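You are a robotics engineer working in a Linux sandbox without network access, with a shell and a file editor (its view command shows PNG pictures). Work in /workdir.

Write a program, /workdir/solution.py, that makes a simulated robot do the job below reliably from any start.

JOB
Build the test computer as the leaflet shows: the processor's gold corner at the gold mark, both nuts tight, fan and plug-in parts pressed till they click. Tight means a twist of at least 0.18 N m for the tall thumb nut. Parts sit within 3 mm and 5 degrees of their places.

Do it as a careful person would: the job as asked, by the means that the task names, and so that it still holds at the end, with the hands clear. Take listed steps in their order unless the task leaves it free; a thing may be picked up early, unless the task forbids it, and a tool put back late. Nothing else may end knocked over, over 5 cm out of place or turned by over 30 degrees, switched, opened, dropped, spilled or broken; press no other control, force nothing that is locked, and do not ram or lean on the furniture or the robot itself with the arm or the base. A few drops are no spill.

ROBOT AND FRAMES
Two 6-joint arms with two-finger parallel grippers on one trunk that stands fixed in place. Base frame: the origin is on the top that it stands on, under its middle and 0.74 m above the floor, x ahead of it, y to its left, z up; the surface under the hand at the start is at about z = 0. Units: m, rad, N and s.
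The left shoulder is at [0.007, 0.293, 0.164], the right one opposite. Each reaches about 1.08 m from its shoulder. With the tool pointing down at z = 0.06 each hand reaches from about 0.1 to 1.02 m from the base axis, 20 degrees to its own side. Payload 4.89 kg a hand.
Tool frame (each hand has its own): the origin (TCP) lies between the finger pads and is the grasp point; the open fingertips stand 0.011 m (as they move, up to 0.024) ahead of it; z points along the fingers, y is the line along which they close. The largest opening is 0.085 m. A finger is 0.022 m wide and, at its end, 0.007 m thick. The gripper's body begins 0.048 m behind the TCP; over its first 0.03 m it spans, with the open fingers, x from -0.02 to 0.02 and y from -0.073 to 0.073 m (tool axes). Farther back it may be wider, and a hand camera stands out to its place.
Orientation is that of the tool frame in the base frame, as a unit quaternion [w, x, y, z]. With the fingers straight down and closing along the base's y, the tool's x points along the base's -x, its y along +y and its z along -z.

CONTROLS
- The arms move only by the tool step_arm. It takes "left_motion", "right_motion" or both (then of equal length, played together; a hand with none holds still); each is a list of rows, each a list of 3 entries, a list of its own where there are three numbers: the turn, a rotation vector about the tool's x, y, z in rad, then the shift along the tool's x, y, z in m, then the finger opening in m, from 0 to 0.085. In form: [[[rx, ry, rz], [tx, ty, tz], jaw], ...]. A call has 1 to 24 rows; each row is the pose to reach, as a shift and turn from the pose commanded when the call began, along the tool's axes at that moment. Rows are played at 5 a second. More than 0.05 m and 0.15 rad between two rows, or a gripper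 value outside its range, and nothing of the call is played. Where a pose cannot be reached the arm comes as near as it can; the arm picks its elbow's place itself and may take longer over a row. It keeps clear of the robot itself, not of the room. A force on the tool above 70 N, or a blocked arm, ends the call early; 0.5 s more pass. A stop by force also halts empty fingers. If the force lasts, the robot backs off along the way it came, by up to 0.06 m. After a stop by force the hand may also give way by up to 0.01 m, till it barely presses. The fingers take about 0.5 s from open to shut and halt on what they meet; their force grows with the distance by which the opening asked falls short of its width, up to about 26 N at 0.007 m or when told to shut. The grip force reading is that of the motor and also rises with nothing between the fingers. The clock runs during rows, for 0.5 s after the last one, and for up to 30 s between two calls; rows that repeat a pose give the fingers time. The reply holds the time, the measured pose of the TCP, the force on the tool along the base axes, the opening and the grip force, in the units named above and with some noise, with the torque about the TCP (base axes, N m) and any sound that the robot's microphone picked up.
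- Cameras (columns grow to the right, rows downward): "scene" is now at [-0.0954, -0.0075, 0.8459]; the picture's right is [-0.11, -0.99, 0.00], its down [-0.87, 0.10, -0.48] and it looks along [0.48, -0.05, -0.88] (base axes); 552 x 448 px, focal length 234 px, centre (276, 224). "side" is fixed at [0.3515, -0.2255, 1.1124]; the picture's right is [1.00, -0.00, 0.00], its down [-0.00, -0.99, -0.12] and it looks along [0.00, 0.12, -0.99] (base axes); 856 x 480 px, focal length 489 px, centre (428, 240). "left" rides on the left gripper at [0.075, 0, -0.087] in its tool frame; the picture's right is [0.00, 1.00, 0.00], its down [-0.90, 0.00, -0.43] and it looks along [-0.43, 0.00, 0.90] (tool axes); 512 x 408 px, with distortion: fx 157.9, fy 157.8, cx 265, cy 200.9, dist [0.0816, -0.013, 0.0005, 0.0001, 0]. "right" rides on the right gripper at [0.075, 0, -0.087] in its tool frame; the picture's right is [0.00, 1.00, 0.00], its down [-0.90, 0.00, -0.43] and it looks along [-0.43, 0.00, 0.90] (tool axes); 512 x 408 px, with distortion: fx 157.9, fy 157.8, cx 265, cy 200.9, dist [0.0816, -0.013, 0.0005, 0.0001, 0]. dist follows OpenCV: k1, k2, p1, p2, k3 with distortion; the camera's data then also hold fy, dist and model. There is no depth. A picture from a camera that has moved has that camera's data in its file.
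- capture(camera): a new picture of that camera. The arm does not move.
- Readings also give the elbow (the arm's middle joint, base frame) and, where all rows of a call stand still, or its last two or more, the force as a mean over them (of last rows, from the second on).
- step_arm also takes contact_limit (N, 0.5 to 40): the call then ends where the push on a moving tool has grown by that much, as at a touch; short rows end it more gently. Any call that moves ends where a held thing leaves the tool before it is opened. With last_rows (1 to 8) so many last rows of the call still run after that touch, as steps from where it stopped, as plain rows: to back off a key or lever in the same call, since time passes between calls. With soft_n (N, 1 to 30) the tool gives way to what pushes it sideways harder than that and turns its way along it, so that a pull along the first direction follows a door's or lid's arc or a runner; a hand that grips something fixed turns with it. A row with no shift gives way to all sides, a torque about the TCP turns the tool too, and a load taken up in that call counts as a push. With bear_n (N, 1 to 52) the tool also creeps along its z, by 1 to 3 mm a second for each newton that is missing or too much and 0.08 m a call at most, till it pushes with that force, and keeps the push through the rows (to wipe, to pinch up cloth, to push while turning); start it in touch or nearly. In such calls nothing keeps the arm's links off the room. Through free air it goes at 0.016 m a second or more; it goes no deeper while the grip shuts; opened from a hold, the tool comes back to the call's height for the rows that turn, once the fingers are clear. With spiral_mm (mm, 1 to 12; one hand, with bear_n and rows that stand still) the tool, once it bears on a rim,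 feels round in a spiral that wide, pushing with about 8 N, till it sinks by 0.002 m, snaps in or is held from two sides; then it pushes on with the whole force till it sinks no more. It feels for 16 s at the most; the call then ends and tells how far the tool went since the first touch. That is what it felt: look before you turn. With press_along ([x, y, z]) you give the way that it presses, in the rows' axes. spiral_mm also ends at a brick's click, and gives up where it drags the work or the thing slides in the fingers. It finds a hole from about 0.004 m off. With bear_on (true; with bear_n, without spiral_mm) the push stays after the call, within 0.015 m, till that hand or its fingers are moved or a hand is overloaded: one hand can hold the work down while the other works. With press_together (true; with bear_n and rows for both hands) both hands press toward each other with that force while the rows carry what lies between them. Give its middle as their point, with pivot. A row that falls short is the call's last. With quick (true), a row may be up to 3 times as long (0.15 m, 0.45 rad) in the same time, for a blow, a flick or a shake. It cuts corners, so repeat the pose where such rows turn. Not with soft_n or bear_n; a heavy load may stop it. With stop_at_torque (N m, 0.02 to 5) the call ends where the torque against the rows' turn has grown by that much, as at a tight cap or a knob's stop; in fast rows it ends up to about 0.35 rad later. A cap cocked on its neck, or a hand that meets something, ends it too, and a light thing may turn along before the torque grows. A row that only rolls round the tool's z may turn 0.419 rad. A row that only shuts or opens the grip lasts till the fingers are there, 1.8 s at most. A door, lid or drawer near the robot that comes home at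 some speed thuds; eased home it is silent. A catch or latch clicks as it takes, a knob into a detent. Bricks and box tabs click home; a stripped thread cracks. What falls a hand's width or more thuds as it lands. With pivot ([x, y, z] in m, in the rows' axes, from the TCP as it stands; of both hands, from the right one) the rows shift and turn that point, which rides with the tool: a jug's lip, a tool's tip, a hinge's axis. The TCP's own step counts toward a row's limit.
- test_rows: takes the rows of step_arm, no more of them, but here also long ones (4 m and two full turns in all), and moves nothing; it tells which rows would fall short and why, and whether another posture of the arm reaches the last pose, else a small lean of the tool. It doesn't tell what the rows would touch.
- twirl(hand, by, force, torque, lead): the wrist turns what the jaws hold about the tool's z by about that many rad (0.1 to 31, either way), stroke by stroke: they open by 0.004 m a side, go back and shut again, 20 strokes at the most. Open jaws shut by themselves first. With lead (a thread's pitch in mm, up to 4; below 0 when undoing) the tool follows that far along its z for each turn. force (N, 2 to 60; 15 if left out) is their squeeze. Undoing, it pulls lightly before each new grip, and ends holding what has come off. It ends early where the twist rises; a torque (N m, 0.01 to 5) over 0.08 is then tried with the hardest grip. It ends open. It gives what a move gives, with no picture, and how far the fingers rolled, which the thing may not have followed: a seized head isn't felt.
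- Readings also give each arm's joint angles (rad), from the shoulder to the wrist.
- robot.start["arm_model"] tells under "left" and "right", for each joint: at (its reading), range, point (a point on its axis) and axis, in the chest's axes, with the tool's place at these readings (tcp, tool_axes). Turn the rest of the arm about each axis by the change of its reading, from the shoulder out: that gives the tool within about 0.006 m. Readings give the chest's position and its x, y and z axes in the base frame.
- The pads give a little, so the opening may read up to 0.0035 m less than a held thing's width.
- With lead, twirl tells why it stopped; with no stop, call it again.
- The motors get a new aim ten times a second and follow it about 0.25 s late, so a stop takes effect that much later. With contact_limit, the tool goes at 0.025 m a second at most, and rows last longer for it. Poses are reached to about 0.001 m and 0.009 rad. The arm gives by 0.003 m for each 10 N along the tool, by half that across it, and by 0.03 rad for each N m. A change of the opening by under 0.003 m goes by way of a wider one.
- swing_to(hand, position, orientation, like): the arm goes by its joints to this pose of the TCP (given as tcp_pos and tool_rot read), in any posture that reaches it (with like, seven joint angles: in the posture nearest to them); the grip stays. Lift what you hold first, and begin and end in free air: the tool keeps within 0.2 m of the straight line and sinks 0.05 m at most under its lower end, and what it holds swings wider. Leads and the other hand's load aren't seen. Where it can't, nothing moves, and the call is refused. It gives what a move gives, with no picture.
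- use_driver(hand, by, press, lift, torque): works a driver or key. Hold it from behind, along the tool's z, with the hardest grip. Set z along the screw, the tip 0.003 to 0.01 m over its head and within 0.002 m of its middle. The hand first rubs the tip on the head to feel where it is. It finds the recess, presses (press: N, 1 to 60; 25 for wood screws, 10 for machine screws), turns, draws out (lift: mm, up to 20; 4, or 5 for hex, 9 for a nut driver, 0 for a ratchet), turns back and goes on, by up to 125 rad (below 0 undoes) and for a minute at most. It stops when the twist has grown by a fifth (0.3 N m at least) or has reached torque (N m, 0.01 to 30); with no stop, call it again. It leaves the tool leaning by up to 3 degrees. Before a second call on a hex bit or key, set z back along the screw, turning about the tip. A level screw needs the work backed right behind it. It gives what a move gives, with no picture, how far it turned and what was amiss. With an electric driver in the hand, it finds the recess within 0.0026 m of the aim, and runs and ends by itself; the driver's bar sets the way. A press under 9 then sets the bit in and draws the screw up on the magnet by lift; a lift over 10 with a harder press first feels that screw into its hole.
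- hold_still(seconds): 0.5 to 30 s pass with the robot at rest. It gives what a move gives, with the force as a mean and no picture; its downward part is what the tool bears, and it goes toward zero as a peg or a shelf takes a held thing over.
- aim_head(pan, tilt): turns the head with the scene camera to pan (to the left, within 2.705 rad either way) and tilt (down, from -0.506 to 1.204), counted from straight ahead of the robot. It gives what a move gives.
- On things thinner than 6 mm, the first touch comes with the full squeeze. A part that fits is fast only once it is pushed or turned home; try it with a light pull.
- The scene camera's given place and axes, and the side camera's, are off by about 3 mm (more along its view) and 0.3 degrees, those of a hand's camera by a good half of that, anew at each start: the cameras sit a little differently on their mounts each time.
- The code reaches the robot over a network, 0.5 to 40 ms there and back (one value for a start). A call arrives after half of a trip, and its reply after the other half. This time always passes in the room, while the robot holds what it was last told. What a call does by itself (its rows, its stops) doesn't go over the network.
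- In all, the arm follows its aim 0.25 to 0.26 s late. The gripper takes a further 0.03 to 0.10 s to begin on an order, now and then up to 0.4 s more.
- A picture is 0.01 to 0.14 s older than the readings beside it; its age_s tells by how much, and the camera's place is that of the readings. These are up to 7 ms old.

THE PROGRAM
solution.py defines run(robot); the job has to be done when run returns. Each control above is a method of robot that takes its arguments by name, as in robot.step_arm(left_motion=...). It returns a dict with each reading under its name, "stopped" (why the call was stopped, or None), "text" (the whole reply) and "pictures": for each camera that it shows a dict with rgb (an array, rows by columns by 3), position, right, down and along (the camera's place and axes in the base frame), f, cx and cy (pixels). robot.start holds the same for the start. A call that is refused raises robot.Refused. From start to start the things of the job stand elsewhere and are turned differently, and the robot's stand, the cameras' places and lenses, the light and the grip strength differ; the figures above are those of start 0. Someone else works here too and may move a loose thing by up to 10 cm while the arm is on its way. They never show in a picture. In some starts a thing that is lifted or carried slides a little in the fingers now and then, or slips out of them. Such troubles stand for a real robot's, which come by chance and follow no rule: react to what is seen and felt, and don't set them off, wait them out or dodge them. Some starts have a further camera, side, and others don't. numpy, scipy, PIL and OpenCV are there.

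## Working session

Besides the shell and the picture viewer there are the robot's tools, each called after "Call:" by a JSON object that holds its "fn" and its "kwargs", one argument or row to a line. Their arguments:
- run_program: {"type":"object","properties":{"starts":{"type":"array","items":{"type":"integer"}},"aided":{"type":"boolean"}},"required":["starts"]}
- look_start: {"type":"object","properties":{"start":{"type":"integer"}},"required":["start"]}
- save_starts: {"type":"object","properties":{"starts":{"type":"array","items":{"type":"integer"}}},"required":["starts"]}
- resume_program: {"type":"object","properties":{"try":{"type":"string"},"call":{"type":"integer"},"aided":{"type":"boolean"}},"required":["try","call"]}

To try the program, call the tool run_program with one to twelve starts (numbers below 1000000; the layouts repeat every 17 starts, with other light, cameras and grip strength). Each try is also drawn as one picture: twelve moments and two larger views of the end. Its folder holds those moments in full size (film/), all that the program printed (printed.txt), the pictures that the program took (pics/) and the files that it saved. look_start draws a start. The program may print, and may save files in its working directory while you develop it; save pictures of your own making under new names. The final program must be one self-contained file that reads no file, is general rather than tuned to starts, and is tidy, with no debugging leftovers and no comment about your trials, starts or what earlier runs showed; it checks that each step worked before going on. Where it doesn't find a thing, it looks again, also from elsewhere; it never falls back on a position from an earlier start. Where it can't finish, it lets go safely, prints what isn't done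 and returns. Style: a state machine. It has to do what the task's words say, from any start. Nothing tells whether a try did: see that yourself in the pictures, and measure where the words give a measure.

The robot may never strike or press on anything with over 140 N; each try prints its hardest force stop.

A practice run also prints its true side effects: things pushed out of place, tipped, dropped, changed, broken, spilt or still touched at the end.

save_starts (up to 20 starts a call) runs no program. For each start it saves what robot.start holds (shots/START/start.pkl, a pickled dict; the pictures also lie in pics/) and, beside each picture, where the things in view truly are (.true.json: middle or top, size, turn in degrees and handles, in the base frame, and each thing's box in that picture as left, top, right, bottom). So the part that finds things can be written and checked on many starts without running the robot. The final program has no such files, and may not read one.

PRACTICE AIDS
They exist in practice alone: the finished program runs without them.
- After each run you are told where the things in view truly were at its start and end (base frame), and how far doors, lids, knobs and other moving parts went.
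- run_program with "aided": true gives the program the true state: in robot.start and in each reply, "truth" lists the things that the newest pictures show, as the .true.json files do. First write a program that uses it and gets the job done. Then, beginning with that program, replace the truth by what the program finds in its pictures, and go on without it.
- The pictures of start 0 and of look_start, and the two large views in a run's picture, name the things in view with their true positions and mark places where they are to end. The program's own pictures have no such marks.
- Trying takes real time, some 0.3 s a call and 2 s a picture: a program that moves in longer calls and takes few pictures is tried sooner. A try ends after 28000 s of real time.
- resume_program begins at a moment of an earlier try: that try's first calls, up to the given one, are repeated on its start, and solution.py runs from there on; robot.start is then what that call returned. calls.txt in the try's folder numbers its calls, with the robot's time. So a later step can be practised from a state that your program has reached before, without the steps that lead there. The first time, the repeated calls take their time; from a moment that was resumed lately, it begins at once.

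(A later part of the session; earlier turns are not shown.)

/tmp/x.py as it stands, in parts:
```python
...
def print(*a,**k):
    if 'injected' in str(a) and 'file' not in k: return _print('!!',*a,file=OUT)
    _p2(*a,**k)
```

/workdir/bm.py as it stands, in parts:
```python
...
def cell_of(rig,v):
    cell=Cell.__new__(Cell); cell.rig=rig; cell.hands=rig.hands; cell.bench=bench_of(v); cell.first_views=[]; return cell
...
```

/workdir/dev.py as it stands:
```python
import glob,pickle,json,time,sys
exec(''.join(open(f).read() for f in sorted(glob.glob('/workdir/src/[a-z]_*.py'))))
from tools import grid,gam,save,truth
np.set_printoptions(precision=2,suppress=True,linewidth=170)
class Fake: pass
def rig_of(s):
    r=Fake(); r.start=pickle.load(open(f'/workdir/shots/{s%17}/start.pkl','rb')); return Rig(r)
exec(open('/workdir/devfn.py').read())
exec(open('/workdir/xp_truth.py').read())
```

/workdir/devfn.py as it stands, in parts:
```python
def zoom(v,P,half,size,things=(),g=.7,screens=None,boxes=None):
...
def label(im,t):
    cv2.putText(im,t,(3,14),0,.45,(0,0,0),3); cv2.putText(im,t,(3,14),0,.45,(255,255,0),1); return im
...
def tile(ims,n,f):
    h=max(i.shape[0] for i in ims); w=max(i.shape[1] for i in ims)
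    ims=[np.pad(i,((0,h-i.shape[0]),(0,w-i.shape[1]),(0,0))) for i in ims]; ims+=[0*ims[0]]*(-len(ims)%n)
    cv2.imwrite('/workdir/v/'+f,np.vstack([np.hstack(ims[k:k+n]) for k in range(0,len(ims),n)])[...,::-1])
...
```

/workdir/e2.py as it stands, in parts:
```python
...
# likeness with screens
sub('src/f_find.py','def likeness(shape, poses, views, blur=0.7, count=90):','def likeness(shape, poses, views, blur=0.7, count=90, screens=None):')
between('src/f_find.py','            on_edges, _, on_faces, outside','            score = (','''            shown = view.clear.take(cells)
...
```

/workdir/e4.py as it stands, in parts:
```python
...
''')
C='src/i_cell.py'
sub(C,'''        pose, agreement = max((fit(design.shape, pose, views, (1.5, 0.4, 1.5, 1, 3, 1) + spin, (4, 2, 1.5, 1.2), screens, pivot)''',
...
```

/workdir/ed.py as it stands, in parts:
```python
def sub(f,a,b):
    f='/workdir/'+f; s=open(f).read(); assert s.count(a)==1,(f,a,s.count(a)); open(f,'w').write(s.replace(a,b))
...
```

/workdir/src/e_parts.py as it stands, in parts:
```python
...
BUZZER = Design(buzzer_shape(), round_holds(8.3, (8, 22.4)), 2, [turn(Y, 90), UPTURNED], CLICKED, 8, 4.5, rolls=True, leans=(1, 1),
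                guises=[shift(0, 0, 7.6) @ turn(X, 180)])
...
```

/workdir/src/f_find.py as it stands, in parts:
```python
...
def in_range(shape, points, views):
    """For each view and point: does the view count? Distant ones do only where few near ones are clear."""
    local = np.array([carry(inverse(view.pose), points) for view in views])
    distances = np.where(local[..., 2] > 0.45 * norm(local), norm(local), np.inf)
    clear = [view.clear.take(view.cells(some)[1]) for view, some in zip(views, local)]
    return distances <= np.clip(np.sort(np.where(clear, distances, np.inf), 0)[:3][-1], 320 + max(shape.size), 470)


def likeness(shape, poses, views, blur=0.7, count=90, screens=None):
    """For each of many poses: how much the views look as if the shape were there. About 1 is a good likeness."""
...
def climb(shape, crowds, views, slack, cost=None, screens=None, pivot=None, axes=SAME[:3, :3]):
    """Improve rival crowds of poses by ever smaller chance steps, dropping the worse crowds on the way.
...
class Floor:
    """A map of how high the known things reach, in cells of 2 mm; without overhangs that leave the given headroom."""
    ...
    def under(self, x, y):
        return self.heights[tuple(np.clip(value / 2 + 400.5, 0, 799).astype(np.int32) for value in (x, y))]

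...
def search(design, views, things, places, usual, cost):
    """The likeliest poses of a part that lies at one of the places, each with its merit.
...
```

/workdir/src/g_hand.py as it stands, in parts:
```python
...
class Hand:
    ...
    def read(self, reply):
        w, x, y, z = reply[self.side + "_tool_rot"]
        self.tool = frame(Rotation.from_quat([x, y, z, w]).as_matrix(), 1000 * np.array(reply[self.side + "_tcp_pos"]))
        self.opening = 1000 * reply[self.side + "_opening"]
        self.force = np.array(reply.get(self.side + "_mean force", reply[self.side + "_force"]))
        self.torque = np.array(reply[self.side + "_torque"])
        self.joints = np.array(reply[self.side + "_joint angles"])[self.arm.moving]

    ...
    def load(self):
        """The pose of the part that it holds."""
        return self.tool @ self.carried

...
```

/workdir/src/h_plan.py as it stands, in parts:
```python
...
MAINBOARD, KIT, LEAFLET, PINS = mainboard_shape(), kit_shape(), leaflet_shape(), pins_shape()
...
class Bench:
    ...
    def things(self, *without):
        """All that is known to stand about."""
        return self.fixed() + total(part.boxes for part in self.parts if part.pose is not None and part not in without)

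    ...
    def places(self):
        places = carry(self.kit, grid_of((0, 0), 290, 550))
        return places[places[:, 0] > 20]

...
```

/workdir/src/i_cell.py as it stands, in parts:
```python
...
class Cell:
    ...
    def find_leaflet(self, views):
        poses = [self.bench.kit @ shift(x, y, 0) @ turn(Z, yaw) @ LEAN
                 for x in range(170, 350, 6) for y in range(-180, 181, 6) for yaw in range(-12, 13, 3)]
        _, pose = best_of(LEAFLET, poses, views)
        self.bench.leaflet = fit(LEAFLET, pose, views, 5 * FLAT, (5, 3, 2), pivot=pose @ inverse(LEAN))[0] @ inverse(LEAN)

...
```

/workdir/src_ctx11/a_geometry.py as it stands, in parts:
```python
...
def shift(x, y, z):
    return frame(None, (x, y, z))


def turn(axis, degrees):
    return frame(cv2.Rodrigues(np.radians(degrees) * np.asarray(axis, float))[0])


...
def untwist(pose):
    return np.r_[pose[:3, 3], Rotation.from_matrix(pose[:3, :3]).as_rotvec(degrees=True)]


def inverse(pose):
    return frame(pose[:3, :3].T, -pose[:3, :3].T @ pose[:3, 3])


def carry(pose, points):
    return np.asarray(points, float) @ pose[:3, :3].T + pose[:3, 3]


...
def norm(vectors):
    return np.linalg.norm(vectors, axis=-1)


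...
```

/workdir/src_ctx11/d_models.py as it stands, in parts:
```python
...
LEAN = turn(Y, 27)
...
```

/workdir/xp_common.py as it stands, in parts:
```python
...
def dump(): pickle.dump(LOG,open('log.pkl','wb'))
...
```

View /workdir/v/a.png

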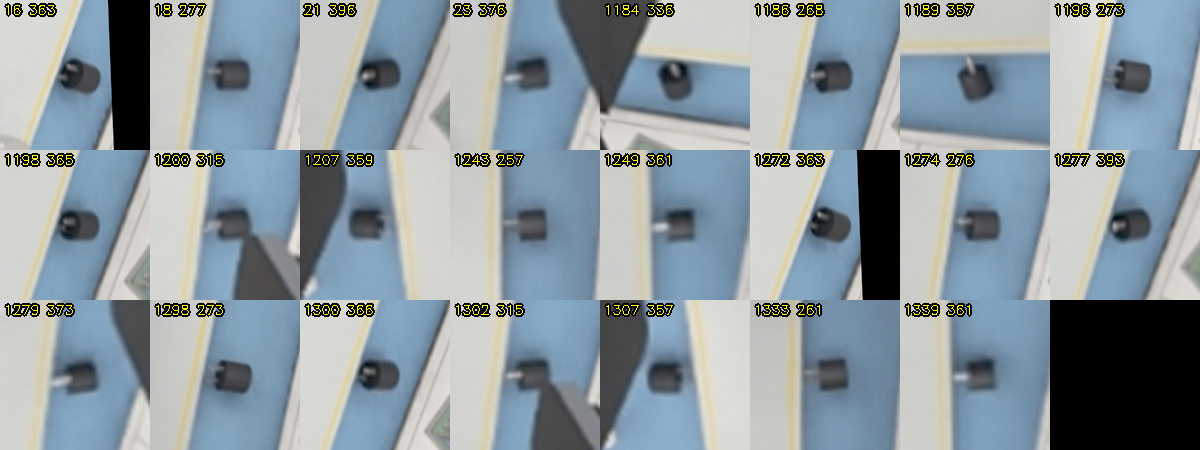

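```bash
cd /workdir && export OMP_NUM_THREADS=1 OPENBLAS_NUM_THREADS=1; cat > a1.py <<'E'
exec(open('/workdir/bm.py').read().split("if __name__")[0])
V,rig,d=load('024_start33'); P=np.array([537,105,8.])
W=[v for v in V if v.tag.startswith('survey')][2:]
cell=cell_of(rig,V[len(W)+2]); b=cell.bench; p=b.parts[11]
print('leaflet',untwist(b.leaflet),carry(b.leaflet@LEAN,LEAFLET.middle),'kit',untwist(b.kit))
th=b.things(p); print(Floor(th,16).under(np.array([537.]),np.array([105.])),Floor(th).under(np.array([537.]),np.array([105.])))
shape=BUZZER.shape
G=shift(*P)@turn(Y,90)@shift(*-shape.middle)
m,G=climb(shape,[G[None]],W,(4,4,4,10,10,10))[0]; print(m,carry(G,shape.middle),G[:3,2],likeness(shape,G[None],W,screens=th),likeness(shape,G[None],W,2.2,20,screens=th))
print(in_range(shape,P[None],W).T.astype(int),[v.log['n'] for v in W])
print([likeness(shape,G[None],[v],screens=th)[0].round(2) for v in W])
for k in range(3):
  t=time.time(); print([(round(m,2),carry(T,shape.middle).round(0)) for m,T in search(BUZZER,W,th,b.places(),0,lambda a,b:0)],time.time()-t)
E
python3 a1.py; sed -n 62,75p src/d_models.py
```

```text
leaflet [526.93 -43.62   0.     0.05  -0.     0.06] [595.23 -43.67 131.86] kit [330.02 -84.92  -0.04   0.04  -0.01  -0.03]
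[264.82] [264.82]
0.7147008436482841 [537.   104.72   8.28] [ 0.99  0.1  -0.06] [0.3] [0.24]
[[1 1 0 1 1 1 0 1 0 1 1 0 0 0 0 0]] [7, 9, 11, 13, 16, 18, 21, 23, 26, 28, 30, 32, 34, 36, 38, 40]
[np.float64(0.0), np.float64(0.0), np.float64(0.0), np.float64(0.0), np.float64(0.64), np.float64(0.03), np.float64(0.17), np.float64(0.05), np.float64(0.0), np.float64(0.0), np.float64(0.0), np.float64(0.19), np.float64(-0.05), np.float64(0.0), np.float64(0.0), np.float64(0.0)]
[(np.float64(0.39), array([ 313., -115.,   30.])), (np.float64(0.36), array([ 470., -383.,   32.])), (np.float64(0.36), array([351., 255.,  45.])), (np.float64(0.29), array([347., 217.,  49.])), (np.float64(0.29), array([ 25., -40.,  67.]))] 7.605395078659058
[(np.float64(0.37), array([ 313., -115.,   29.])), (np.float64(0.35), array([346., 252.,  45.])), (np.float64(0.35), array([ 471., -384.,   32.])), (np.float64(0.3), array([345., 216.,  49.])), (np.float64(0.24), array([ 26., -43.,  68.]))] 5.311047077178955
[(np.float64(0.59), array([387.,  32.,  37.])), (np.float64(0.36), array([347., 251.,  44.])), (np.float64(0.36), array([ 313., -115.,   30.])), (np.float64(0.35), array([346., 219.,  50.])), (np.float64(0.33), array([ 471., -384.,   32.]))] 5.31082010269165
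LEAN = turn(Y, 27)


def leaflet_shape():
    """The leaflet, which leans back on a strut; the origin is the middle of its foot."""
    shape = Shape(step=6.0, face_step=25.0).box((0, 2), around(0, 420), (0, 297), GREY)
    return shape


BENCH = (block((-378, 462), (-600, 600), (-50, 0)) + block((464, 600), (-900, 1500), (0, 1500))
         + block((-900, 600), (-750, -615), (0, 1500)) + block((-200, 462), (640, 1500), (0, 280)))
MAST = (rod((0, 0, 0), (0, 0, 60), 55) + block((-90, 78), (-28, 28), (60, 105)) + beam((-70, 0, 100), (-95, 0, 800), 25, 25))
```

```bash
cd /workdir && export OMP_NUM_THREADS=1 OPENBLAS_NUM_THREADS=1; grep -n "def load" -A22 devfn.py | cut -c1-200; grep -n "def bench_of" -A10 devfn.py | cut -c1-200; ls runs | tail -60 | tr '\n' ' '; cat > a1.py <<'E'
exec(open('/workdir/bm.py').read().split("if __name__")[0])
for s in range(17):
    T=json.load(open(glob.glob(f'/workdir/shots/{s}/pics/*scene.true.json')[0]))
    T=T if isinstance(T,list) else T['things']
    print(s,[(t['name'][:8],np.round(np.array(t['centre'])*1e3),t.get('turn_deg',t.get('turn'))) for t in T if t['name'] in('leaflet',)],[t.keys() for t in T][:1] if s==0 else '')
E
python3 a1.py
```

```text
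54:def load(run):
55-    """views of a logged run, with the final calibration"""
56-    d=pickle.load(open(glob.glob(f'/workdir/runs/{run}/log.pkl')[0],'rb')); r=Fake(); r.start=d['start']; rig=Rig(r); V=[]
57-    for l in d['log']:
58-        for h in rig.hands:
59-            s=l['hands'][h.side]; h.tool=h.aim=s['tool']; h.opening=s['opening']; h.joints=s['joints']; h.mount=d['mounts'][h.side]
60-        h=getattr(rig,l['side']); v=View(l['picture'],h,l['tool'],h.other.arm.links(h.other.joints)+h.arm.links(h.joints)[:4]); v.tag=l['tag']; v.log=l; V.append(v)
61-    for v in V[1::-1]: v.hand.white=v.grey()
62-    return V,rig,d
63-def bench_of(v):
64-    b=Bench(); s=v.log['bench']; b.kit,b.board,b.leaflet=s['kit'],s['board'],s['leaflet']
65-    for p,T,f in zip(b.parts,s['poses'],s['fitted']): p.pose=T; p.fitted=f
66-    return b
67-PAL=np.array([(0,200,0),(255,0,0),(0,0,255),(0,255,255),(255,128,0),(255,255,0),(255,150,200),(90,110,160),(200,200,200),(0,0,0)],np.float32)
68-def feat(v,blur=.9):
69-    g=v.grain(blur); hsv=np.dstack([(np.angle(g)%(2*np.pi))/2/np.pi*180,np.full(g.shape,255),abs(g)*255]).astype(np.uint8)
70-    return np.hstack([v.rgb.astype(np.uint8),(v.colours[...,:10].astype(np.float32)@PAL).astype(np.uint8),cv2.cvtColor(hsv,cv2.COLOR_HSV2RGB)])
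71-def bestview(W,P,k=0): return sorted([v for v in W if v.sees(np.array([P]))[0]] or W,key=lambda v:norm(v.eye-P))[k]
72-def rect(v,T,o,u,w,us,ws,s=5,step=10):
73-    U,W=np.meshgrid(np.arange(us[0],us[1],1/s),np.arange(ws[1],ws[0],-1/s))
74-    P=np.array(o,float)+U[...,None]*np.array(u)+W[...,None]*np.array(w)
75-    im=gam(np.clip(v.sample(v.rgb,v.project(carry(T,P)),cv2.INTER_CUBIC),0,255),.7).copy()
76-    for a in range(int(np.ceil(us[0]/step))*step,int(us[1]),step):
63:def bench_of(v):
64-    b=Bench(); s=v.log['bench']; b.kit,b.board,b.leaflet=s['kit'],s['board'],s['leaflet']
65-    for p,T,f in zip(b.parts,s['poses'],s['fitted']): p.pose=T; p.fitted=f
66-    return b
67-PAL=np.array([(0,200,0),(255,0,0),(0,0,255),(0,255,255),(255,128,0),(255,255,0),(255,150,200),(90,110,160),(200,200,200),(0,0,0)],np.float32)
68-def feat(v,blur=.9):
69-    g=v.grain(blur); hsv=np.dstack([(np.angle(g)%(2*np.pi))/2/np.pi*180,np.full(g.shape,255),abs(g)*255]).astype(np.uint8)
70-    return np.hstack([v.rgb.astype(np.uint8),(v.colours[...,:10].astype(np.float32)@PAL).astype(np.uint8),cv2.cvtColor(hsv,cv2.COLOR_HSV2RGB)])
71-def bestview(W,P,k=0): return sorted([v for v in W if v.sees(np.array([P]))[0]] or W,key=lambda v:norm(v.eye-P))[k]
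72-def rect(v,T,o,u,w,us,ws,s=5,step=10):
73-    U,W=np.meshgrid(np.arange(us[0],us[1],1/s),np.arange(ws[1],ws[0],-1/s))
019_start8 020_start1 020_start12 020_start4 020_start9 021_start11 021_start14 021_start15 021_start16 021_start2 021_start4 021_start5 021_start7 022_start14 022_start15 022_start16 022_start5 023_start17 023_start23 023_start27 023_start33 024_start17 024_start23 024_start27 024_start33 bz_013_start10 bz_013_start13 bz_013_start2 bz_013_start6 bz_017_start10 bz_018_start10 bz_018_start2 bz_018_start6 bz_019_start3 bz_019_start8 bz_020_start1 bz_020_start12 bz_020_start9 bz_021_start11 bz_021_start14 bz_021_start2 bz_021_start4 bz_021_start7 sv0 sv1 sv10 sv11 sv12 sv13 sv14 sv15 sv16 sv2 sv3 sv4 sv5 sv6 sv7 sv8 sv9 0 [('leaflet', array([650., -57., 133.]), None)] [dict_keys(['name', 'centre', 'size', 'yaw', 'tilt', 'foot_top_z', 'box'])]
1 [('leaflet', array([612., -27., 133.]), None)] 
2 [('leaflet', array([577., -83., 133.]), None)] 
3 [('leaflet', array([668., -61., 133.]), None)] 
4 [('leaflet', array([621., -22., 133.]), None)] 
5 [('leaflet', array([549., -37., 133.]), None)] 
6 [('leaflet', array([ 669., -105.,  133.]), None)] 
7 [('leaflet', array([ 676., -152.,  133.]), None)] 
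8 [('leaflet', array([667.,  45., 133.]), None)] 
9 [('leaflet', array([ 656., -143.,  133.]), None)] 
10 [('leaflet', array([575., -51., 133.]), None)] 
11 [('leaflet', array([620.,  18., 133.]), None)] 
12 [('leaflet', array([603.,   9., 133.]), None)] 
13 [('leaflet', array([ 676., -106.,  133.]), None)] 
14 [('leaflet', array([574., -14., 133.]), None)] 
15 [('leaflet', array([651.,  -4., 133.]), None)] 
16 [('leaflet', array([668., -50., 133.]), None)] 
```

```bash
cd /workdir && export OMP_NUM_THREADS=1 OPENBLAS_NUM_THREADS=1; cat > a1.py <<'E'
exec(open('/workdir/bm.py').read().split("if __name__")[0])
import os
TR={}
for s in range(17):
    T=json.load(open(glob.glob(f'/workdir/shots/{s}/pics/*scene.true.json')[0])); T=T if isinstance(T,list) else T['things']
    TR[s]=next(t for t in T if t['name']=='leaflet')
print(TR[0])
for run in sorted(glob.glob('runs/sv*')+glob.glob('runs/02[0124]*')):
    if not os.path.exists(run+'/log.pkl'): continue
    d=pickle.load(open(run+'/log.pkl','rb')); s=int(run.split('start')[-1].split('sv')[-1])%17
    b=[l['bench'] for l in d['log'] if l['bench']['leaflet'] is not None][-1]; t=TR[s]
    if run.startswith('runs/02'):
        d['log']=[l for l in d['log'] if l['tag'].startswith('survey')]+[l for l in d['log'] if not l['tag'].startswith('survey')][:1]; os.makedirs('runs/s'+run[5:],exist_ok=True); pickle.dump(d,open('runs/s'+run[5:]+'/log.pkl','wb'))
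    print(run[5:],s,(untwist(b['leaflet'])[:2]-np.array(t['centre'][:2])*1e3).round(0),'yaw %.1f %.1f'%(untwist(b['leaflet'])[5],t['yaw']+90),'rel kit %.0f'%(t['centre'][0]*1e3-b['kit'][0,3]))
E
python3 a1.py
```

```text
{'name': 'leaflet', 'centre': [0.65, -0.057, 0.133], 'size': [0.42, 0.193, 0.265], 'yaw': -91.0, 'tilt': 0, 'foot_top_z': [0.0, 0.265], 'box': [209, 108, 319, 189]}
020_start1 1 [-93.   4.] yaw -4.0 -4.0 rel kit 332
020_start12 12 [-92.  -0.] yaw -1.0 -1.0 rel kit 323
020_start4 4 [-93.  -0.] yaw 0.9 1.0 rel kit 341
020_start9 9 [-93.  -5.] yaw 3.7 4.0 rel kit 326
021_start11 11 [-90.   0.] yaw -0.7 -1.0 rel kit 340
021_start14 14 [-94.   1.] yaw -2.2 -2.0 rel kit 344
021_start2 2 [-96.  -2.] yaw 0.3 0.0 rel kit 347
021_start4 4 [-93.  -1.] yaw 1.0 1.0 rel kit 341
021_start7 7 [-93.  -0.] yaw 0.8 0.0 rel kit 346
022_start14 14 [-93.   1.] yaw -2.2 -2.0 rel kit 344
022_start15 15 [-92.  -2.] yaw -0.4 0.0 rel kit 321
022_start16 16 [-92.   3.] yaw -2.4 -3.0 rel kit 338
022_start5 5 [-92.  -5.] yaw 1.7 2.0 rel kit 319
024_start17 0 [-122.    3.] yaw -0.5 -1.0 rel kit 320
024_start23 6 [-140.    9.] yaw 0.2 -2.0 rel kit 339
024_start27 10 [-93.  -3.] yaw 1.6 2.0 rel kit 345
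024_start33 16 [-141.    6.] yaw 0.1 -3.0 rel kit 338
sv0 0 [-97.  -1.] yaw -1.1 -1.0 rel kit 320
sv1 1 [-93.   4.] yaw -4.0 -4.0 rel kit 332
sv10 10 [-93.  -5.] yaw 2.5 2.0 rel kit 345
sv11 11 [-90.   0.] yaw -0.7 -1.0 rel kit 340
sv12 12 [-92.  -0.] yaw -1.0 -1.0 rel kit 323
sv13 13 [-90.  -5.] yaw 1.3 1.0 rel kit 346
sv14 14 [-93.   1.] yaw -2.2 -2.0 rel kit 344
sv15 15 [-92.  -2.] yaw -0.4 0.0 rel kit 321
sv16 16 [-92.   3.] yaw -2.4 -3.0 rel kit 338
sv2 2 [-96.  -2.] yaw 0.3 0.0 rel kit 347
sv3 3 [-93.   3.] yaw -1.5 -2.0 rel kit 338
sv4 4 [-93.  -1.] yaw 1.0 1.0 rel kit 341
sv5 5 [-92.  -5.] yaw 1.7 2.0 rel kit 319
sv6 6 [-94.   3.] yaw -1.5 -2.0 rel kit 339
sv7 7 [-93.  -0.] yaw 0.8 0.0 rel kit 346
sv8 8 [-92.   1.] yaw -2.3 -2.0 rel kit 337
sv9 9 [-93.  -5.] yaw 3.7 4.0 rel kit 326
```

```bash
cd /workdir && python3 - <<'E'
from ed import *
sub('src/f_find.py',"return distances <= np.clip(np.sort(np.where(clear, distances, np.inf), 0)[:3][-1], 320 + max(shape.size), 470)","return distances <= np.sort(np.where(clear, distances, np.inf), 0)[:3][-1].clip(None, 470).clip(320 + max(shape.size))")
sub('src/i_cell.py',"for x in range(170, 350, 6) for y","for x in range(194, 300, 6) for y")
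E
f(){ W=150 sh lg.sh "$@" | grep -v '^judge' | grep -v '^inspect' ; }; f 024_start23 'INJECT buzzer' 'GIVEUP' | grep -v '^ #' | head -44; echo; sed -n 1940,2012p runs/024_start23/detail.txt | grep -v measure | cut -c1-170 | head -60
```

```text
 INJECT buzzer [-25 -6 100]
!! buzzer: injected drop
recover buzzer #2084 t3329
find buzzer #2086 t3330
 guesses buzzer [399 -42 29] [399 -58 29] [319 -39 31] [372 -90 29]
 cred -0.03 doubt 0.00 [403.1 -42 29] tilt 90
find buzzer #2101 t3345
 cred -0.12 doubt 0.00 [396.8 -56 29.7] tilt 79
find buzzer #2106 t3348
 cred 0.56 doubt 0.00 [318.8 -39.5 32.2] tilt 180 e-t[-0.2 -0.5 0.2] y159 t180
 cred 0.72 doubt 0.00 [319 -39.3 31.6] tilt 180 e-t[0 -0.3 -0.4] y159 t180
 l w17 o33 c6.3+4.2 tip[0 0 14] z[0 0 1] y[1 -0.3 0] -> r w17 o33 c6.6+2.1 tip[0 0 16] z[0 0 -1] y[-1 0.3 0] PASS
!! buzzer: it is no longer as it was
recover buzzer #2123 t3379
 cred 0.82 doubt 0.10 [318.8 -39.4 32.2] tilt 180 e-t[-0.2 -0.4 0.2] y159 t180
 l w17 o33 c6.3+3.8 tip[0 0 14] z[0 0 1] y[1 -0.3 0] -> r w17 o33 c6.6+2.1 tip[0 0 16] z[0 0 -1] y[-1 0.3 0] PASS
!! buzzer: it is no longer as it was
recover buzzer #2134 t3403
 cred 0.74 doubt 0.20 [318.9 -39.4 31.2] tilt 180 e-t[-0.1 -0.4 -0.8] y159 t180
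 cred 0.81 doubt 0.20 [319.2 -39.3 31.3] tilt 180 e-t[0.2 -0.3 -0.7] y159 t180
find buzzer #2145 t3420
 guesses buzzer [315 -115 30] [365 -23 29]
 cred 0.20 doubt 0.00 [310.3 -114 16.1] tilt 92
find buzzer #2159 t3443
 cred -0.11 doubt 0.00 [366 -22.2 28.1] tilt 90
find buzzer #2164 t3449
 guesses buzzer [366 -89 31] [31 46 68]
 cred 0.20 doubt 0.00 [365.3 -89.3 31.4] tilt 45
find buzzer #2199 t3503
 cred 0.20 doubt 0.00 [25.4 32.4 76.1] tilt 106
find buzzer #2207 t3513
 guesses buzzer
 guesses buzzer [320 -39 31]
 cred 1.12 doubt 0.00 [319.3 -39.5 31.7] tilt 180 e-t[0.3 -0.5 -0.3] y159 t180
 l w17 o33 c6.3+4.1 tip[0 0 14] z[0 0 1] y[1 -0.3 0] -> r w17 o33 c6.6+2.1 tip[0 0 16] z[0 0 -1] y[-1 0.3 0] PASS
!! buzzer: it is no longer as it was
recover buzzer #2270 t3617
 cred 0.78 doubt 0.10 [319 -39.1 31.1] tilt 180 e-t[0 -0.1 -0.9] y159 t180
 l w17 o33 c6.3+4.9 tip[0 0 14] z[0 0 1] y[1 -0.3 0] -> r w17 o33 c6.6+2.1 tip[0 0 16] z[0 0 -1] y[-1 0.3 0] PASS
!! buzzer: it is no longer as it was
recover buzzer #2281 t3639
 cred 0.78 doubt 0.20 [318.8 -39.4 31.5] tilt 180 e-t[-0.2 -0.4 -0.5] y159 t180
 l w17 o33 c6.3+4.3 tip[0 0 14] z[0 0 1] y[1 -0.3 0] -> r w17 o33 c6.6+2.1 tip[0 0 16] z[0 0 -1] y[-1 0.3 0] PASS
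!! buzzer: it is no longer as it was

    r w21 o37 c8.5+4.0 tip[-5. -5. 10.] z[ 0.7  0.7 -0. ] y[0. 0. 1.] -> l w18 o34 c7.5+3.2 tip[ 0. 21. 15.] z[ 0.  0. -1.] y[-1.  0.  0.] PASS
approach battery #2543 t4067 real4039
grasp battery #2545 t4077 real4046
     #2551 r t4085 [  93.2 -297.5   59.6] F [ 7.   1.7 -5.3]  o21.1 
hand_over battery #2551 t4085 real4052
     #2552 r t4092 [228.4 -34.7 404.4] F [-0.4  0.  -0.7]  o20.9 
     #2553 r t4095 [343.6 -23.8 249.7] F [ 0.4  0.5 -0.4]  o20.9 
     #2554 l t4101 [315.6  84.  265.5] F [-0.2  0.1  0.2]  o27.4 
     #2555 l t4102 [280.5  51.5 271.5] F [ 0.  -0.5 -0.1]  o27.4 
    load True [ -5.3  -0.4   2.5  -0.5 -18.4   0.2] ['1.27', '0.70']  e-t[ 0.7 -0.4  0. ] y127 t51
     #2558 l t4104 [287.8  47.6 265.2] F [-0.4  0.4 -0.5]  o27.4 ['left hand out of reach, approached as far as the arm can: row 2 (row 2: joint 6 at its end (1 is at the
!! battery: row 1 steps farther than a row can; nothing moved
!! BUG lution.py", line 1297, in settle
    self.play([nudged(aim, step)] * 2 + [aim] * 2)
    ~~~~~~~~~^^^^^^^^^^^^^^^^^^^^^^^^^^^^^^^^^^^^^
  File "solution.py", line 1266, in play
    reply = self.rig.call("step_arm", **{self.side + "_motion": self.rows(some)}, **options)
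  File "solution.py", line 2632, in call
    r=_call(self,control,**a); self.last=r
  File "solution.py", line 1389, in call
    reply = getattr(self.robot, control)(**arguments)
           ~~~~~~~~~~~~^^
Refused: row 1 steps farther than a row can; nothing moved

recover battery #2558 t4104 real4071
regrip battery #2559 t4105 real4072
hand_over battery #2562 t4113 real4080
     #2563 r t4114 [324.3 -22.1 224.4] F [-0.1  0.2  0. ]  o20.9 
     #2564 r t4116 [316.4 -23.5 248.6] F [ 0.8 -0.1  0. ]  o28.1 ['heard: thud']
     #2565 r t4117 [316.4 -23.5 248.6] F [ 0.1 -0.  -0. ]  o0.0 
   INJECT battery [ 11.  69. 223.]
!! battery: injected drop
recover battery #2565 t4117 real4085
find battery #2567 t4119 real4086
    guesses battery
    guesses battery
    guesses battery [ 334. -209.   34.] [ 365. -209.   32.]
inspect battery #2633 t4216 real4196
    cred 0.61 doubt 0.00 [ 329.1 -197.5   35.8] tilt 33 
    cred 0.34 doubt 0.00 [ 348.9 -192.5   36.5] tilt 118 
find battery #2643 t4234 real4213
inspect battery #2643 t4234 real4213
    cred 0.50 doubt 0.00 [ 339.4 -197.7   35.9] tilt 33 
    cred 0.12 doubt 0.00 [ 338.9 -196.7   39.3] tilt 65 
find battery #2652 t4247 real4230
    guesses battery
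    guesses battery
    guesses battery
    guesses battery
!! battery: it is not to be seen
give_up battery #2752 t4400 real4396
```

```bash
cd /workdir && sed -n 95,284p src/g_hand.py
```

```text
class Hand:
    """One arm with its gripper and camera."""

    def __init__(self, rig, side, start):
        self.rig, self.side = rig, side
        self.sign = 1 if side == "left" else -1
        chest = frame(np.array(start["chest axes"]).T, 1000 * np.array(start["chest position"]))
        self.arm = Arm(start["arm_model"][side], chest)
        self.read(start)
        self.aim, self.jaw = self.tool, min(self.opening, WIDE)
        self.mount = MOUNT
        self.white = None     # how the kitting board's grey looks to its camera
        self.camera_biases = []
        self.part = None      # what it holds,
        self.carried = None   # that part's pose in the tool's frame,
        self.grip = None      # and the grip that it took
        self.home = shift(300, 360 * self.sign, 280) @ DOWN
        self.home_joints = self.arm.solve(self.home)
        self.home_body = self.arm.links(self.home_joints) + hand_boxes(WIDE).at(self.home)

    def read(self, reply):
        w, x, y, z = reply[self.side + "_tool_rot"]
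        self.tool = frame(Rotation.from_quat([x, y, z, w]).as_matrix(), 1000 * np.array(reply[self.side + "_tcp_pos"]))
        self.opening = 1000 * reply[self.side + "_opening"]
        self.force = np.array(reply.get(self.side + "_mean force", reply[self.side + "_force"]))
        self.torque = np.array(reply[self.side + "_torque"])
        self.joints = np.array(reply[self.side + "_joint angles"])[self.arm.moving]

    @property
    def other(self):
        return self.rig.right if self is self.rig.left else self.rig.left

    @property
    def holding(self):
        return self.part is not None and self.opening > 0.7

    def pinches(self, grip):
        """Whether the opening is what this grip should give."""
        return self.opening > 0.7 and abs(self.opening - grip.width) < 3.6

    @property
    def load(self):
        """The pose of the part that it holds."""
        return self.tool @ self.carried

    def gripper(self, opening=None):
        """The gripper and its load, in the tool's frame."""
        boxes = hand_boxes(round(min(WIDE, self.opening if opening is None else opening), 1))
        return boxes + self.part.design.shape.boxes.at(self.carried) if self.part else boxes

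    def body(self):
        return self.arm.links(self.joints) + self.gripper().at(self.tool)

    def rows(self, poses):
        steps = [untwist(inverse(self.aim) @ pose) for pose in poses]
        return [[np.radians(step[3:]).tolist(), (step[:3] / 1000).tolist(), self.jaw / 1000] for step in steps]

    def play(self, poses, **options):
        """Pass through the poses, one a row. Returns why the arm stopped, or None."""
        for first in range(0, len(poses), 24):
            some = poses[first:first + 24]
            reply = self.rig.call("step_arm", **{self.side + "_motion": self.rows(some)}, **options)
            stopped = reply["stopped"] or (OUT_OF_REACH if OUT_OF_REACH in reply["text"] else None)
            if stopped:
                self.aim = nearest_between(self.aim, some[-1], self.tool) if "row's line" in stopped else self.tool
                return stopped
            distance, angle = apart(self.tool, some[-1])
            self.aim = self.tool if norm(self.force) < 3 and (distance > 3 or angle > 1.5) else some[-1]
        return None

    def move(self, goal, step=45.0, wait=0, **options):
        """Go straight to a pose."""
        return self.play(straight(self.aim, goal, step) + [goal] * wait, **options)

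    def offset(self, goal, points):
        """How far the tool's points are, along each axis, from where a pose has them."""
        return abs(carry(self.tool, points) - carry(goal, points)).max(0)

    def settle(self, goal, points, tolerance):
        """Bring the tool's points to where a pose has them.

        The joints stick and can't make very small steps, so each try begins with a step aside.
        """
        self.move(goal, 8, wait=1)
        errors, here = [], self.arm.forward(self.joints)
        steps = [difference(self.arm.forward(self.joints + np.radians(signs * UNSTICKING)), here) for signs in SIGNS]
        steps = sorted((step for step in steps if 0 < step[2] < 6), key=lambda step: norm(step[:2]))[:6]
        for attempt, step in enumerate(2 * steps):
            if (self.offset(goal, points) < np.multiply(tolerance, 1 + attempt / 10)).all():
                break
            errors.append(difference(self.aim, self.tool))
            aim = nudged(goal, np.sum(errors, 0) / (len(errors) + 2))
            self.play([nudged(aim, step)] * 2 + [aim] * 2)

    def lift(self, height, step=10.0, **options):
        return self.move(raised(self.aim, height), step, **options)

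    def advance(self, distance, step=10.0, **options):
        return self.move(self.aim @ shift(0, 0, distance), step, **options)

    def roll(self, angle, **options):
        """Turn about the tool's z by so many radians."""
        count = int(np.ceil(abs(angle) / 0.41))
        return self.play([self.aim @ turn(Z, np.degrees(angle * k / count)) for k in range(1, count + 1)], **options)

    def bear(self, force, sways=(0, 0, 0), **options):
        """Press straight down with a force, which stays after the call; sway sideways by so much, row by row."""
        along = unit(np.cross(self.aim[:3, 1], Z))
        rows = self.rows([shift(*sway * along) @ self.aim for sway in sways])
        reply = self.rig.call("step_arm", **{self.side + "_motion": rows}, bear_n=force, press_along=(-self.aim[2, :3]).tolist(), **options)
        if reply["stopped"]:
            self.aim = self.tool
        else:
            line = self.tool if options else self.aim
            self.aim = raised(line, self.tool[2, 3] - line[2, 3] - reply[self.side + "_force"][2] / STIFFNESS)

    def draw(self, goal, axes):
        """Creep along some of the base's axes till the tool is level with a pose, however much the arm gives."""
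        for _ in range(4):
            rest = (goal - self.tool)[:3, 3] * axes
            if norm(rest) < 0.4 or self.move(shift(*rest) @ self.aim, 1.5, wait=1, contact_limit=5):
                break

    def ease(self):
        """Take the push off."""
        if self.tool[2, 3] - self.aim[2, 3] > 0.7:
            self.lift(self.tool[2, 3] - self.aim[2, 3] - 0.4, 3)

    def set_jaw(self, opening):
        self.jaw = float(np.clip(opening, 0, WIDE))
        self.play([self.aim] * 2)

    def take(self, part, grip, pose):
        """Note that the fingers have shut on a part at a pose; they draw it to their middle."""
        slip = untwist(inverse(self.tool) @ pose @ grip.pose) * (1, 0, 1, 0, 1, 0)
        self.part, self.grip, self.carried = part, grip, twist(slip) @ inverse(grip.pose)

    def present_grip(self):
        return Grip(inverse(self.carried), self.grip.width, self.grip.core, self.grip.bite, taken=True)

    def let_go(self, opening, distance=45):
        self.set_jaw(opening)
        self.part = None
        self.advance(-distance)

    def look(self):
        picture = self.rig.robot.capture(camera=self.side)["pictures"][self.side]
        # The picture's own pose is the steadier reading, but has a constant offset from the tool's.
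        stated = picture_pose(picture) @ inverse(MOUNT)
        self.camera_biases.append(difference(self.tool, stated))
        tool = nudged(stated, np.median(self.camera_biases, 0))
        arms = self.other.arm.links(self.other.joints) + self.arm.links(self.joints)[:4]
        if self.other.part:  # links that are well behind the other hand's load don't hide it
            eye = carry(tool, self.mount[:3, 3])
            arms = arms.near(eye, norm(self.other.load[:3, 3] - eye) + 60)
        return View(picture, self, tool, arms)


def picture_pose(picture):
    axes = np.column_stack([picture["right"], picture["down"], picture["along"]])
    return frame(Rotation.from_matrix(axes).as_matrix(), 1000 * np.asarray(picture["position"]))


def straight(start, goal, step=45.0):
    """Rows along the straight line from start to goal."""
    six = difference(goal, start)
    count = int(max(1, np.ceil(norm(six[:3]) / step - 1e-6), np.ceil(norm(six[3:]) / 8.2)))
    return [nudged(start, six * k / count) for k in range(1, count + 1)]


def nearest_between(start, end, pose):
    six = difference(end, start)
    return nudged(start, six * np.clip(difference(pose, start)[:3] @ six[:3] / (six[:3] @ six[:3] + 1e-6), 0, 1))


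class Rig:
    """The robot with its two hands."""

    def __init__(self, robot):
        self.robot = robot
        self.left, self.right = self.hands = [Hand(self, side, robot.start) for side in ("left", "right")]
        self.heard = ""

    def call(self, control, **arguments):
        reply = getattr(self.robot, control)(**arguments)
        for hand in self.hands:
            hand.read(reply)
        self.heard += str(reply.get("heard") or "")
        return reply
```

```bash
cd /workdir && sed -n 2026,2068p runs/024_start23/detail.txt | grep -v measure | cut -c1-210; echo; grep -n -B6 -A3 -E 'above 70|exceed|force on the tool (was|went|rose)|stopped.*force [a-z ]*70' runs/024_start33/detail.txt | grep -v measure | cut -c1-230 | head -40; grep -oE 'stopped in row [0-9]+ \(\w+ hand\): .{30}' runs/024*/detail.txt | sed 's/.*hand): //' | sort | uniq -c
```

```text
grasp disk drive #2765 t4426 real4419
show disk drive #2770 t4434 real4425
carry_over disk drive #2770 t4434 real4425
   INJECT disk drive [ 27. 117.  98.]
!! disk drive: injected drop
recover disk drive #2773 t4438 real4429
find disk drive #2775 t4439 real4430
    guesses disk drive [415. 128.  58.] [222.   8.  34.] [289.  82.  30.] [371.  81.  30.] [255. 147.  58.]
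inspect disk drive #2784 t4445 real4444
    cred 0.65 doubt 0.00 [414.4 127.4  58.1] tilt 0  e-t[-0.6 -0.6  0.1] y-90 t0
    cred 0.66 doubt 0.00 [414.5 127.6  58.8] tilt 0  e-t[-0.5 -0.4  0.8] y-90 t0
find disk drive #2792 t4463 real4461
inspect disk drive #2792 t4463 real4461
    cred 0.07 doubt 0.00 [216.8   2.8  35.8] tilt 87 
find disk drive #2798 t4471 real4469
inspect disk drive #2798 t4471 real4469
    cred -0.05 doubt 0.00 [274.6  95.8  28.8] tilt 89 
find disk drive #2804 t4479 real4477
    guesses disk drive [325.  85.  29.] [290. 111.  36.]
inspect disk drive #2815 t4491 real4493
     #2816 l t4498 [420.4 141.  106.9] F [11.8 -3.5 22.7]  o80.0 
!! disk drive: the left hand was stopped on its way
recover disk drive #2816 t4498 real4496
inspect disk drive #2817 t4499 real4497

750-    cred 1.08 doubt 0.00 [ 336.8 -238.    13.3] tilt 90  e-t[-0.2 -0.   0.3] y180 t90
751-judge memory module 3 #796 t1409 real1550
752-plan memory module 3 #796 t1409 real1550
753-    - -> - 
754-drag memory module 3 #796 t1409 real1551
755-     #798 r t1421 [ 337.5 -252.1   39.2] F [0.6 0.1 0.3]  o0.0 ["stopped in row 10 (right hand): the force on the tool changed by as much as was asked; the commanded pose now lies on the row's line, as far along as the tool go
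757-inspect memory module 3 #802 t1426 real1563
--
835-    cred 1.02 doubt 0.10 [ 337.  -233.7   11.2] tilt 90  e-t[ 0.   6.3 -1.8] y-96 t82
836-judge memory module 3 #847 t1518 real1651
837-plan memory module 3 #847 t1518 real1651
838-    - -> - 
839-drag memory module 3 #847 t1518 real1652
841-     #851 r t1531 [ 340.1 -247.6   40.2] F [-2.3 -0.3  4.1]  o0.0 ["stopped in row 3 (right hand): the force on the tool changed by as much as was asked; the commanded pose now lies on the row's line, as far along as the tool 
842-inspect memory module 3 #853 t1534 real1662
      4 it sank and bears again, or is
    222 the force on the tool changed 
      2 the force on the tool passed i
      4 the held thing left the tool; 
      1 the torque grew by the amount 
```

```bash
cd /workdir && grep -n -B7 -A4 'force on the tool passed' runs/024_start33/detail.txt | grep -v measure | cut -c1-200; sed -n 1,94p src/g_hand.py | grep -n -E 'def |^[A-Z_]+ ='; grep -n -A32 '^def knuckles\|^def tip_depth' src/d_models.py src/g_hand.py | head -70 | cut -c1-190
```

```text
750-    cred 1.08 doubt 0.00 [ 336.8 -238.    13.3] tilt 90  e-t[-0.2 -0.   0.3] y180 t90
751-judge memory module 3 #796 t1409 real1550
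752-plan memory module 3 #796 t1409 real1550
753-    - -> - 
754-drag memory module 3 #796 t1409 real1551
755-     #798 r t1421 [ 337.5 -252.1   39.2] F [0.6 0.1 0.3]  o0.0 ["stopped in row 10 (right hand): the force on the tool changed by as much as was asked; the commanded pose now lies on the row's lin
757-inspect memory module 3 #802 t1426 real1563
--
835-    cred 1.02 doubt 0.10 [ 337.  -233.7   11.2] tilt 90  e-t[ 0.   6.3 -1.8] y-96 t82
836-judge memory module 3 #847 t1518 real1651
837-plan memory module 3 #847 t1518 real1651
838-    - -> - 
839-drag memory module 3 #847 t1518 real1652
841-     #851 r t1531 [ 340.1 -247.6   40.2] F [-2.3 -0.3  4.1]  o0.0 ["stopped in row 3 (right hand): the force on the tool changed by as much as was asked; the commanded pose now lies on the row's l
842-inspect memory module 3 #853 t1534 real1662
7:STIFFNESS = 3.6  # N for each mm that the arm gives
8:UNSTICKING = np.array([0.25, 0.25, 0.25, 0.6, 0.6, 0.6])  # degrees by which each joint surely moves
9:OUT_OF_REACH = "out of reach"
10:SIGNS = np.array(list(itertools.product((-1, 1), repeat=6)))
16:    def __init__(self, model, chest):
37:    def motions(self, joints):
45:    def forward(self, joints):
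48:    def links(self, joints):
51:    def allows(self, joints):
55:    def solve(self, goal, joints=None):
79:    def swing(self, start, end, step=46.0):
86:    def line(self, start, goal):
```

```bash
cd /workdir && export OMP_NUM_THREADS=1 OPENBLAS_NUM_THREADS=1; sed -n 755p runs/024_start33/detail.txt | cut -c200-700; sed -n 2035,2046p runs/024_start23/detail.txt | cut -c1-150; cat > a1.py <<'E'
exec(open('/workdir/bm.py').read().split("if __name__")[0])
d=pickle.load(open('runs/024_start23/log.pkl','rb'))
import os
d['log']=d['log'][:2]+[l for l in d['log'] if l['tag']=='find battery' and l['n']<2640 or 'disk' in l['tag'] and 2775<l['n']<2793]; os.makedirs('runs/b23',exist_ok=True); pickle.dump(d,open('runs/b23/log.pkl','wb')); del d
V,rig,d=load('b23'); P=np.array([318,-47,31.])
W=[v for v in V if v.tag=='find battery']; ims=[]
for v in W:
    l=carry(inverse(v.pose),P)
    if l[2]>.45*norm(l) and norm(l)<300:
        ims.append(label(zoom(v,P,70,200),'%d %.0f'%(v.log['n'],norm(l))))
ims=ims[:10]+[zoom(v,np.array([414,128,58.]),80,200) for v in V if v.tag.startswith('inspect disk')][:2]
print(len(ims)); tile(ims[:12],6,'a.png')
E
python3 a1.py
```

```text
as far along as the tool got"]
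inspect disk drive #2784 t4445 real4444
    measure disk drive 0.65 [-0.  -0.3  0.5  0.3 -0.2 -0.3] ['0.56', '0.73'] tilt 0  e-t[-0.6 -0.6  0.1] y-90 t0
    measure disk drive 0.65 [ 0.3 -1.4 -0.3 -0.8 -0.5  0.1] ['0.56', '0.73'] tilt 0  e-t[-0.6 -0.6  0.1] y-90 t0
    measure disk drive 0.70 [-0.  -2.  -0.1 -1.  -0.2  1. ] ['0.57', '0.81'] tilt 0  e-t[-0.6 -0.6  0.1] y-90 t0
    measure disk drive 0.47 [ 0.4  2.6  4.5  3.  -4.8  2.1] ['0.39', '0.53'] tilt 90 
    cred 0.65 doubt 0.00 [414.4 127.4  58.1] tilt 0  e-t[-0.6 -0.6  0.1] y-90 t0
    measure disk drive 0.66 [ 0.1  0.2  0.7  0.  -0.  -0. ] ['0.57', '0.72', '0.64', '0.66'] tilt 0  e-t[-0.5 -0.4  0.8] y-90 t0
    measure disk drive 0.66 [-0.5 -0.8  0.1 -0.5  0.3 -0.1] ['0.57', '0.72', '0.64', '0.66'] tilt 0  e-t[-0.5 -0.4  0.8] y-90 t0
    measure disk drive 0.71 [-0.6 -0.3  1.6 -0.7  0.2 -0.3] ['0.58', '0.79', '0.70', '0.74'] tilt 0  e-t[-0.5 -0.4  0.8] y-90 t0
    cred 0.66 doubt 0.00 [414.5 127.6  58.8] tilt 0  e-t[-0.5 -0.4  0.8] y-90 t0
find disk drive #2792 t4463 real4461
inspect disk drive #2792 t4463 real4461
12
```

View /workdir/v/a.png

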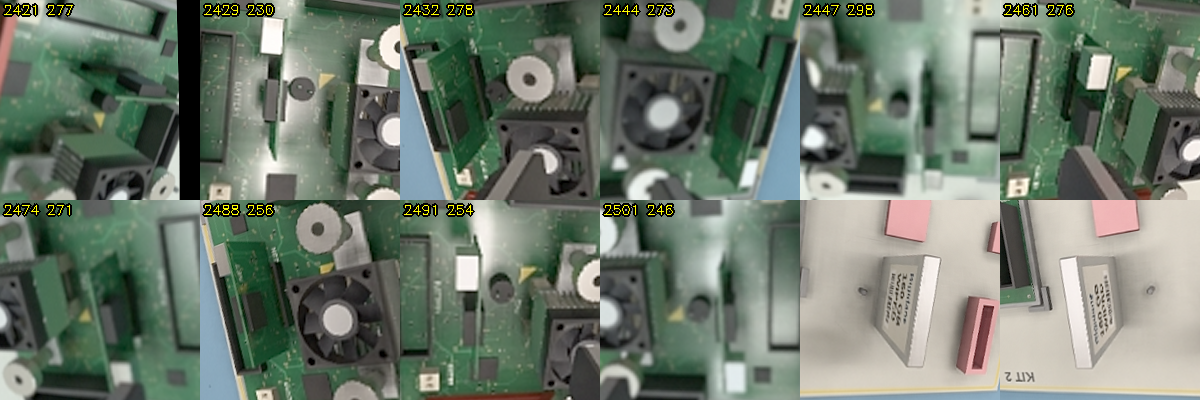

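```bash
cd /workdir && export OMP_NUM_THREADS=1 OPENBLAS_NUM_THREADS=1; sed -n 1,22p runs/024_start23/detail.txt | cut -c1-150 | grep -E 'stock|cal'; sed -n 1911,1940p runs/024_start23/detail.txt | grep -v measure| cut -c1-150; cat > a1.py <<'E'
exec(open('/workdir/bm.py').read().split("if __name__")[0])
V,rig,d=load('b23'); P=np.array([318,-47,31.])
W=[v for v in V if v.tag=='find battery' and v.log['n']>2567]; ims=[]
for v in W:
    l=carry(inverse(v.pose),P)
    if l[2]>.45*norm(l) and norm(l)<300:
        ims.append(label(zoom(v,P,70,200),'%d %.0f'%(v.log['n'],norm(l))))
print(len(ims)); tile(ims[:6],6,'a.png')
E
python3 a1.py
```

```text
    cal 0.76 [330.06, -85.14, -0.01, -0.02, -0.03, 0.02] [[-1.13, 1.28, 1.08, 0.15, 0.14, -0.15], [0.14, 0.9, -1.51, -0.07, 0.08, 0.02]]
    stock cooler [207.6 264.   28.1]
    stock nut 1 [449.2  36.9  27.6]
    stock nut 2 [399.4 184.1  26.8]
    stock fan [335.7 286.7  18.3]
    stock network card [495.2 -82.5  12.7]
    stock buzzer [539.3 330.6  12.3]
    stock battery [ 190.2 -292.3    8.8]
next_part buzzer #2409 t3869 real3843
inspect battery #2409 t3869 real3843
    cred 0.02 doubt 0.00 [ 192.  -292.2    9.2] tilt 90 
find battery #2414 t3876 real3850
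    guesses battery [ 101. -314.   34.] [  97. -320.   14.] [  91. -296.   13.]
inspect battery #2424 t3885 real3861
find battery #2426 t3892 real3865
inspect battery #2426 t3892 real3865
find battery #2426 t3892 real3866
inspect battery #2426 t3892 real3866
find battery #2426 t3892 real3867
    guesses battery [ 103. -312.   19.]
inspect battery #2454 t3925 real3899
find battery #2456 t3938 real3905
    guesses battery
    guesses battery
    guesses battery [ 104. -297.   25.]
inspect battery #2537 t4051 real4020
    cred 0.80 doubt 0.00 [  96.3 -318.8    7.8] tilt 90  e-t[ 0.3  0.2 -1.2] y-78 t90
judge battery #2543 t4067 real4034
plan battery #2543 t4067 real4034
    r w21 o37 c8.5+4.0 tip[-5. -5. 10.] z[ 0.7  0.7 -0. ] y[0. 0. 1.] -> l w18 o34 c7.5+3.2 tip[ 0. 21. 15.] z[ 0.  0. -1.] y[-1.  0.  0.] PASS
10
```

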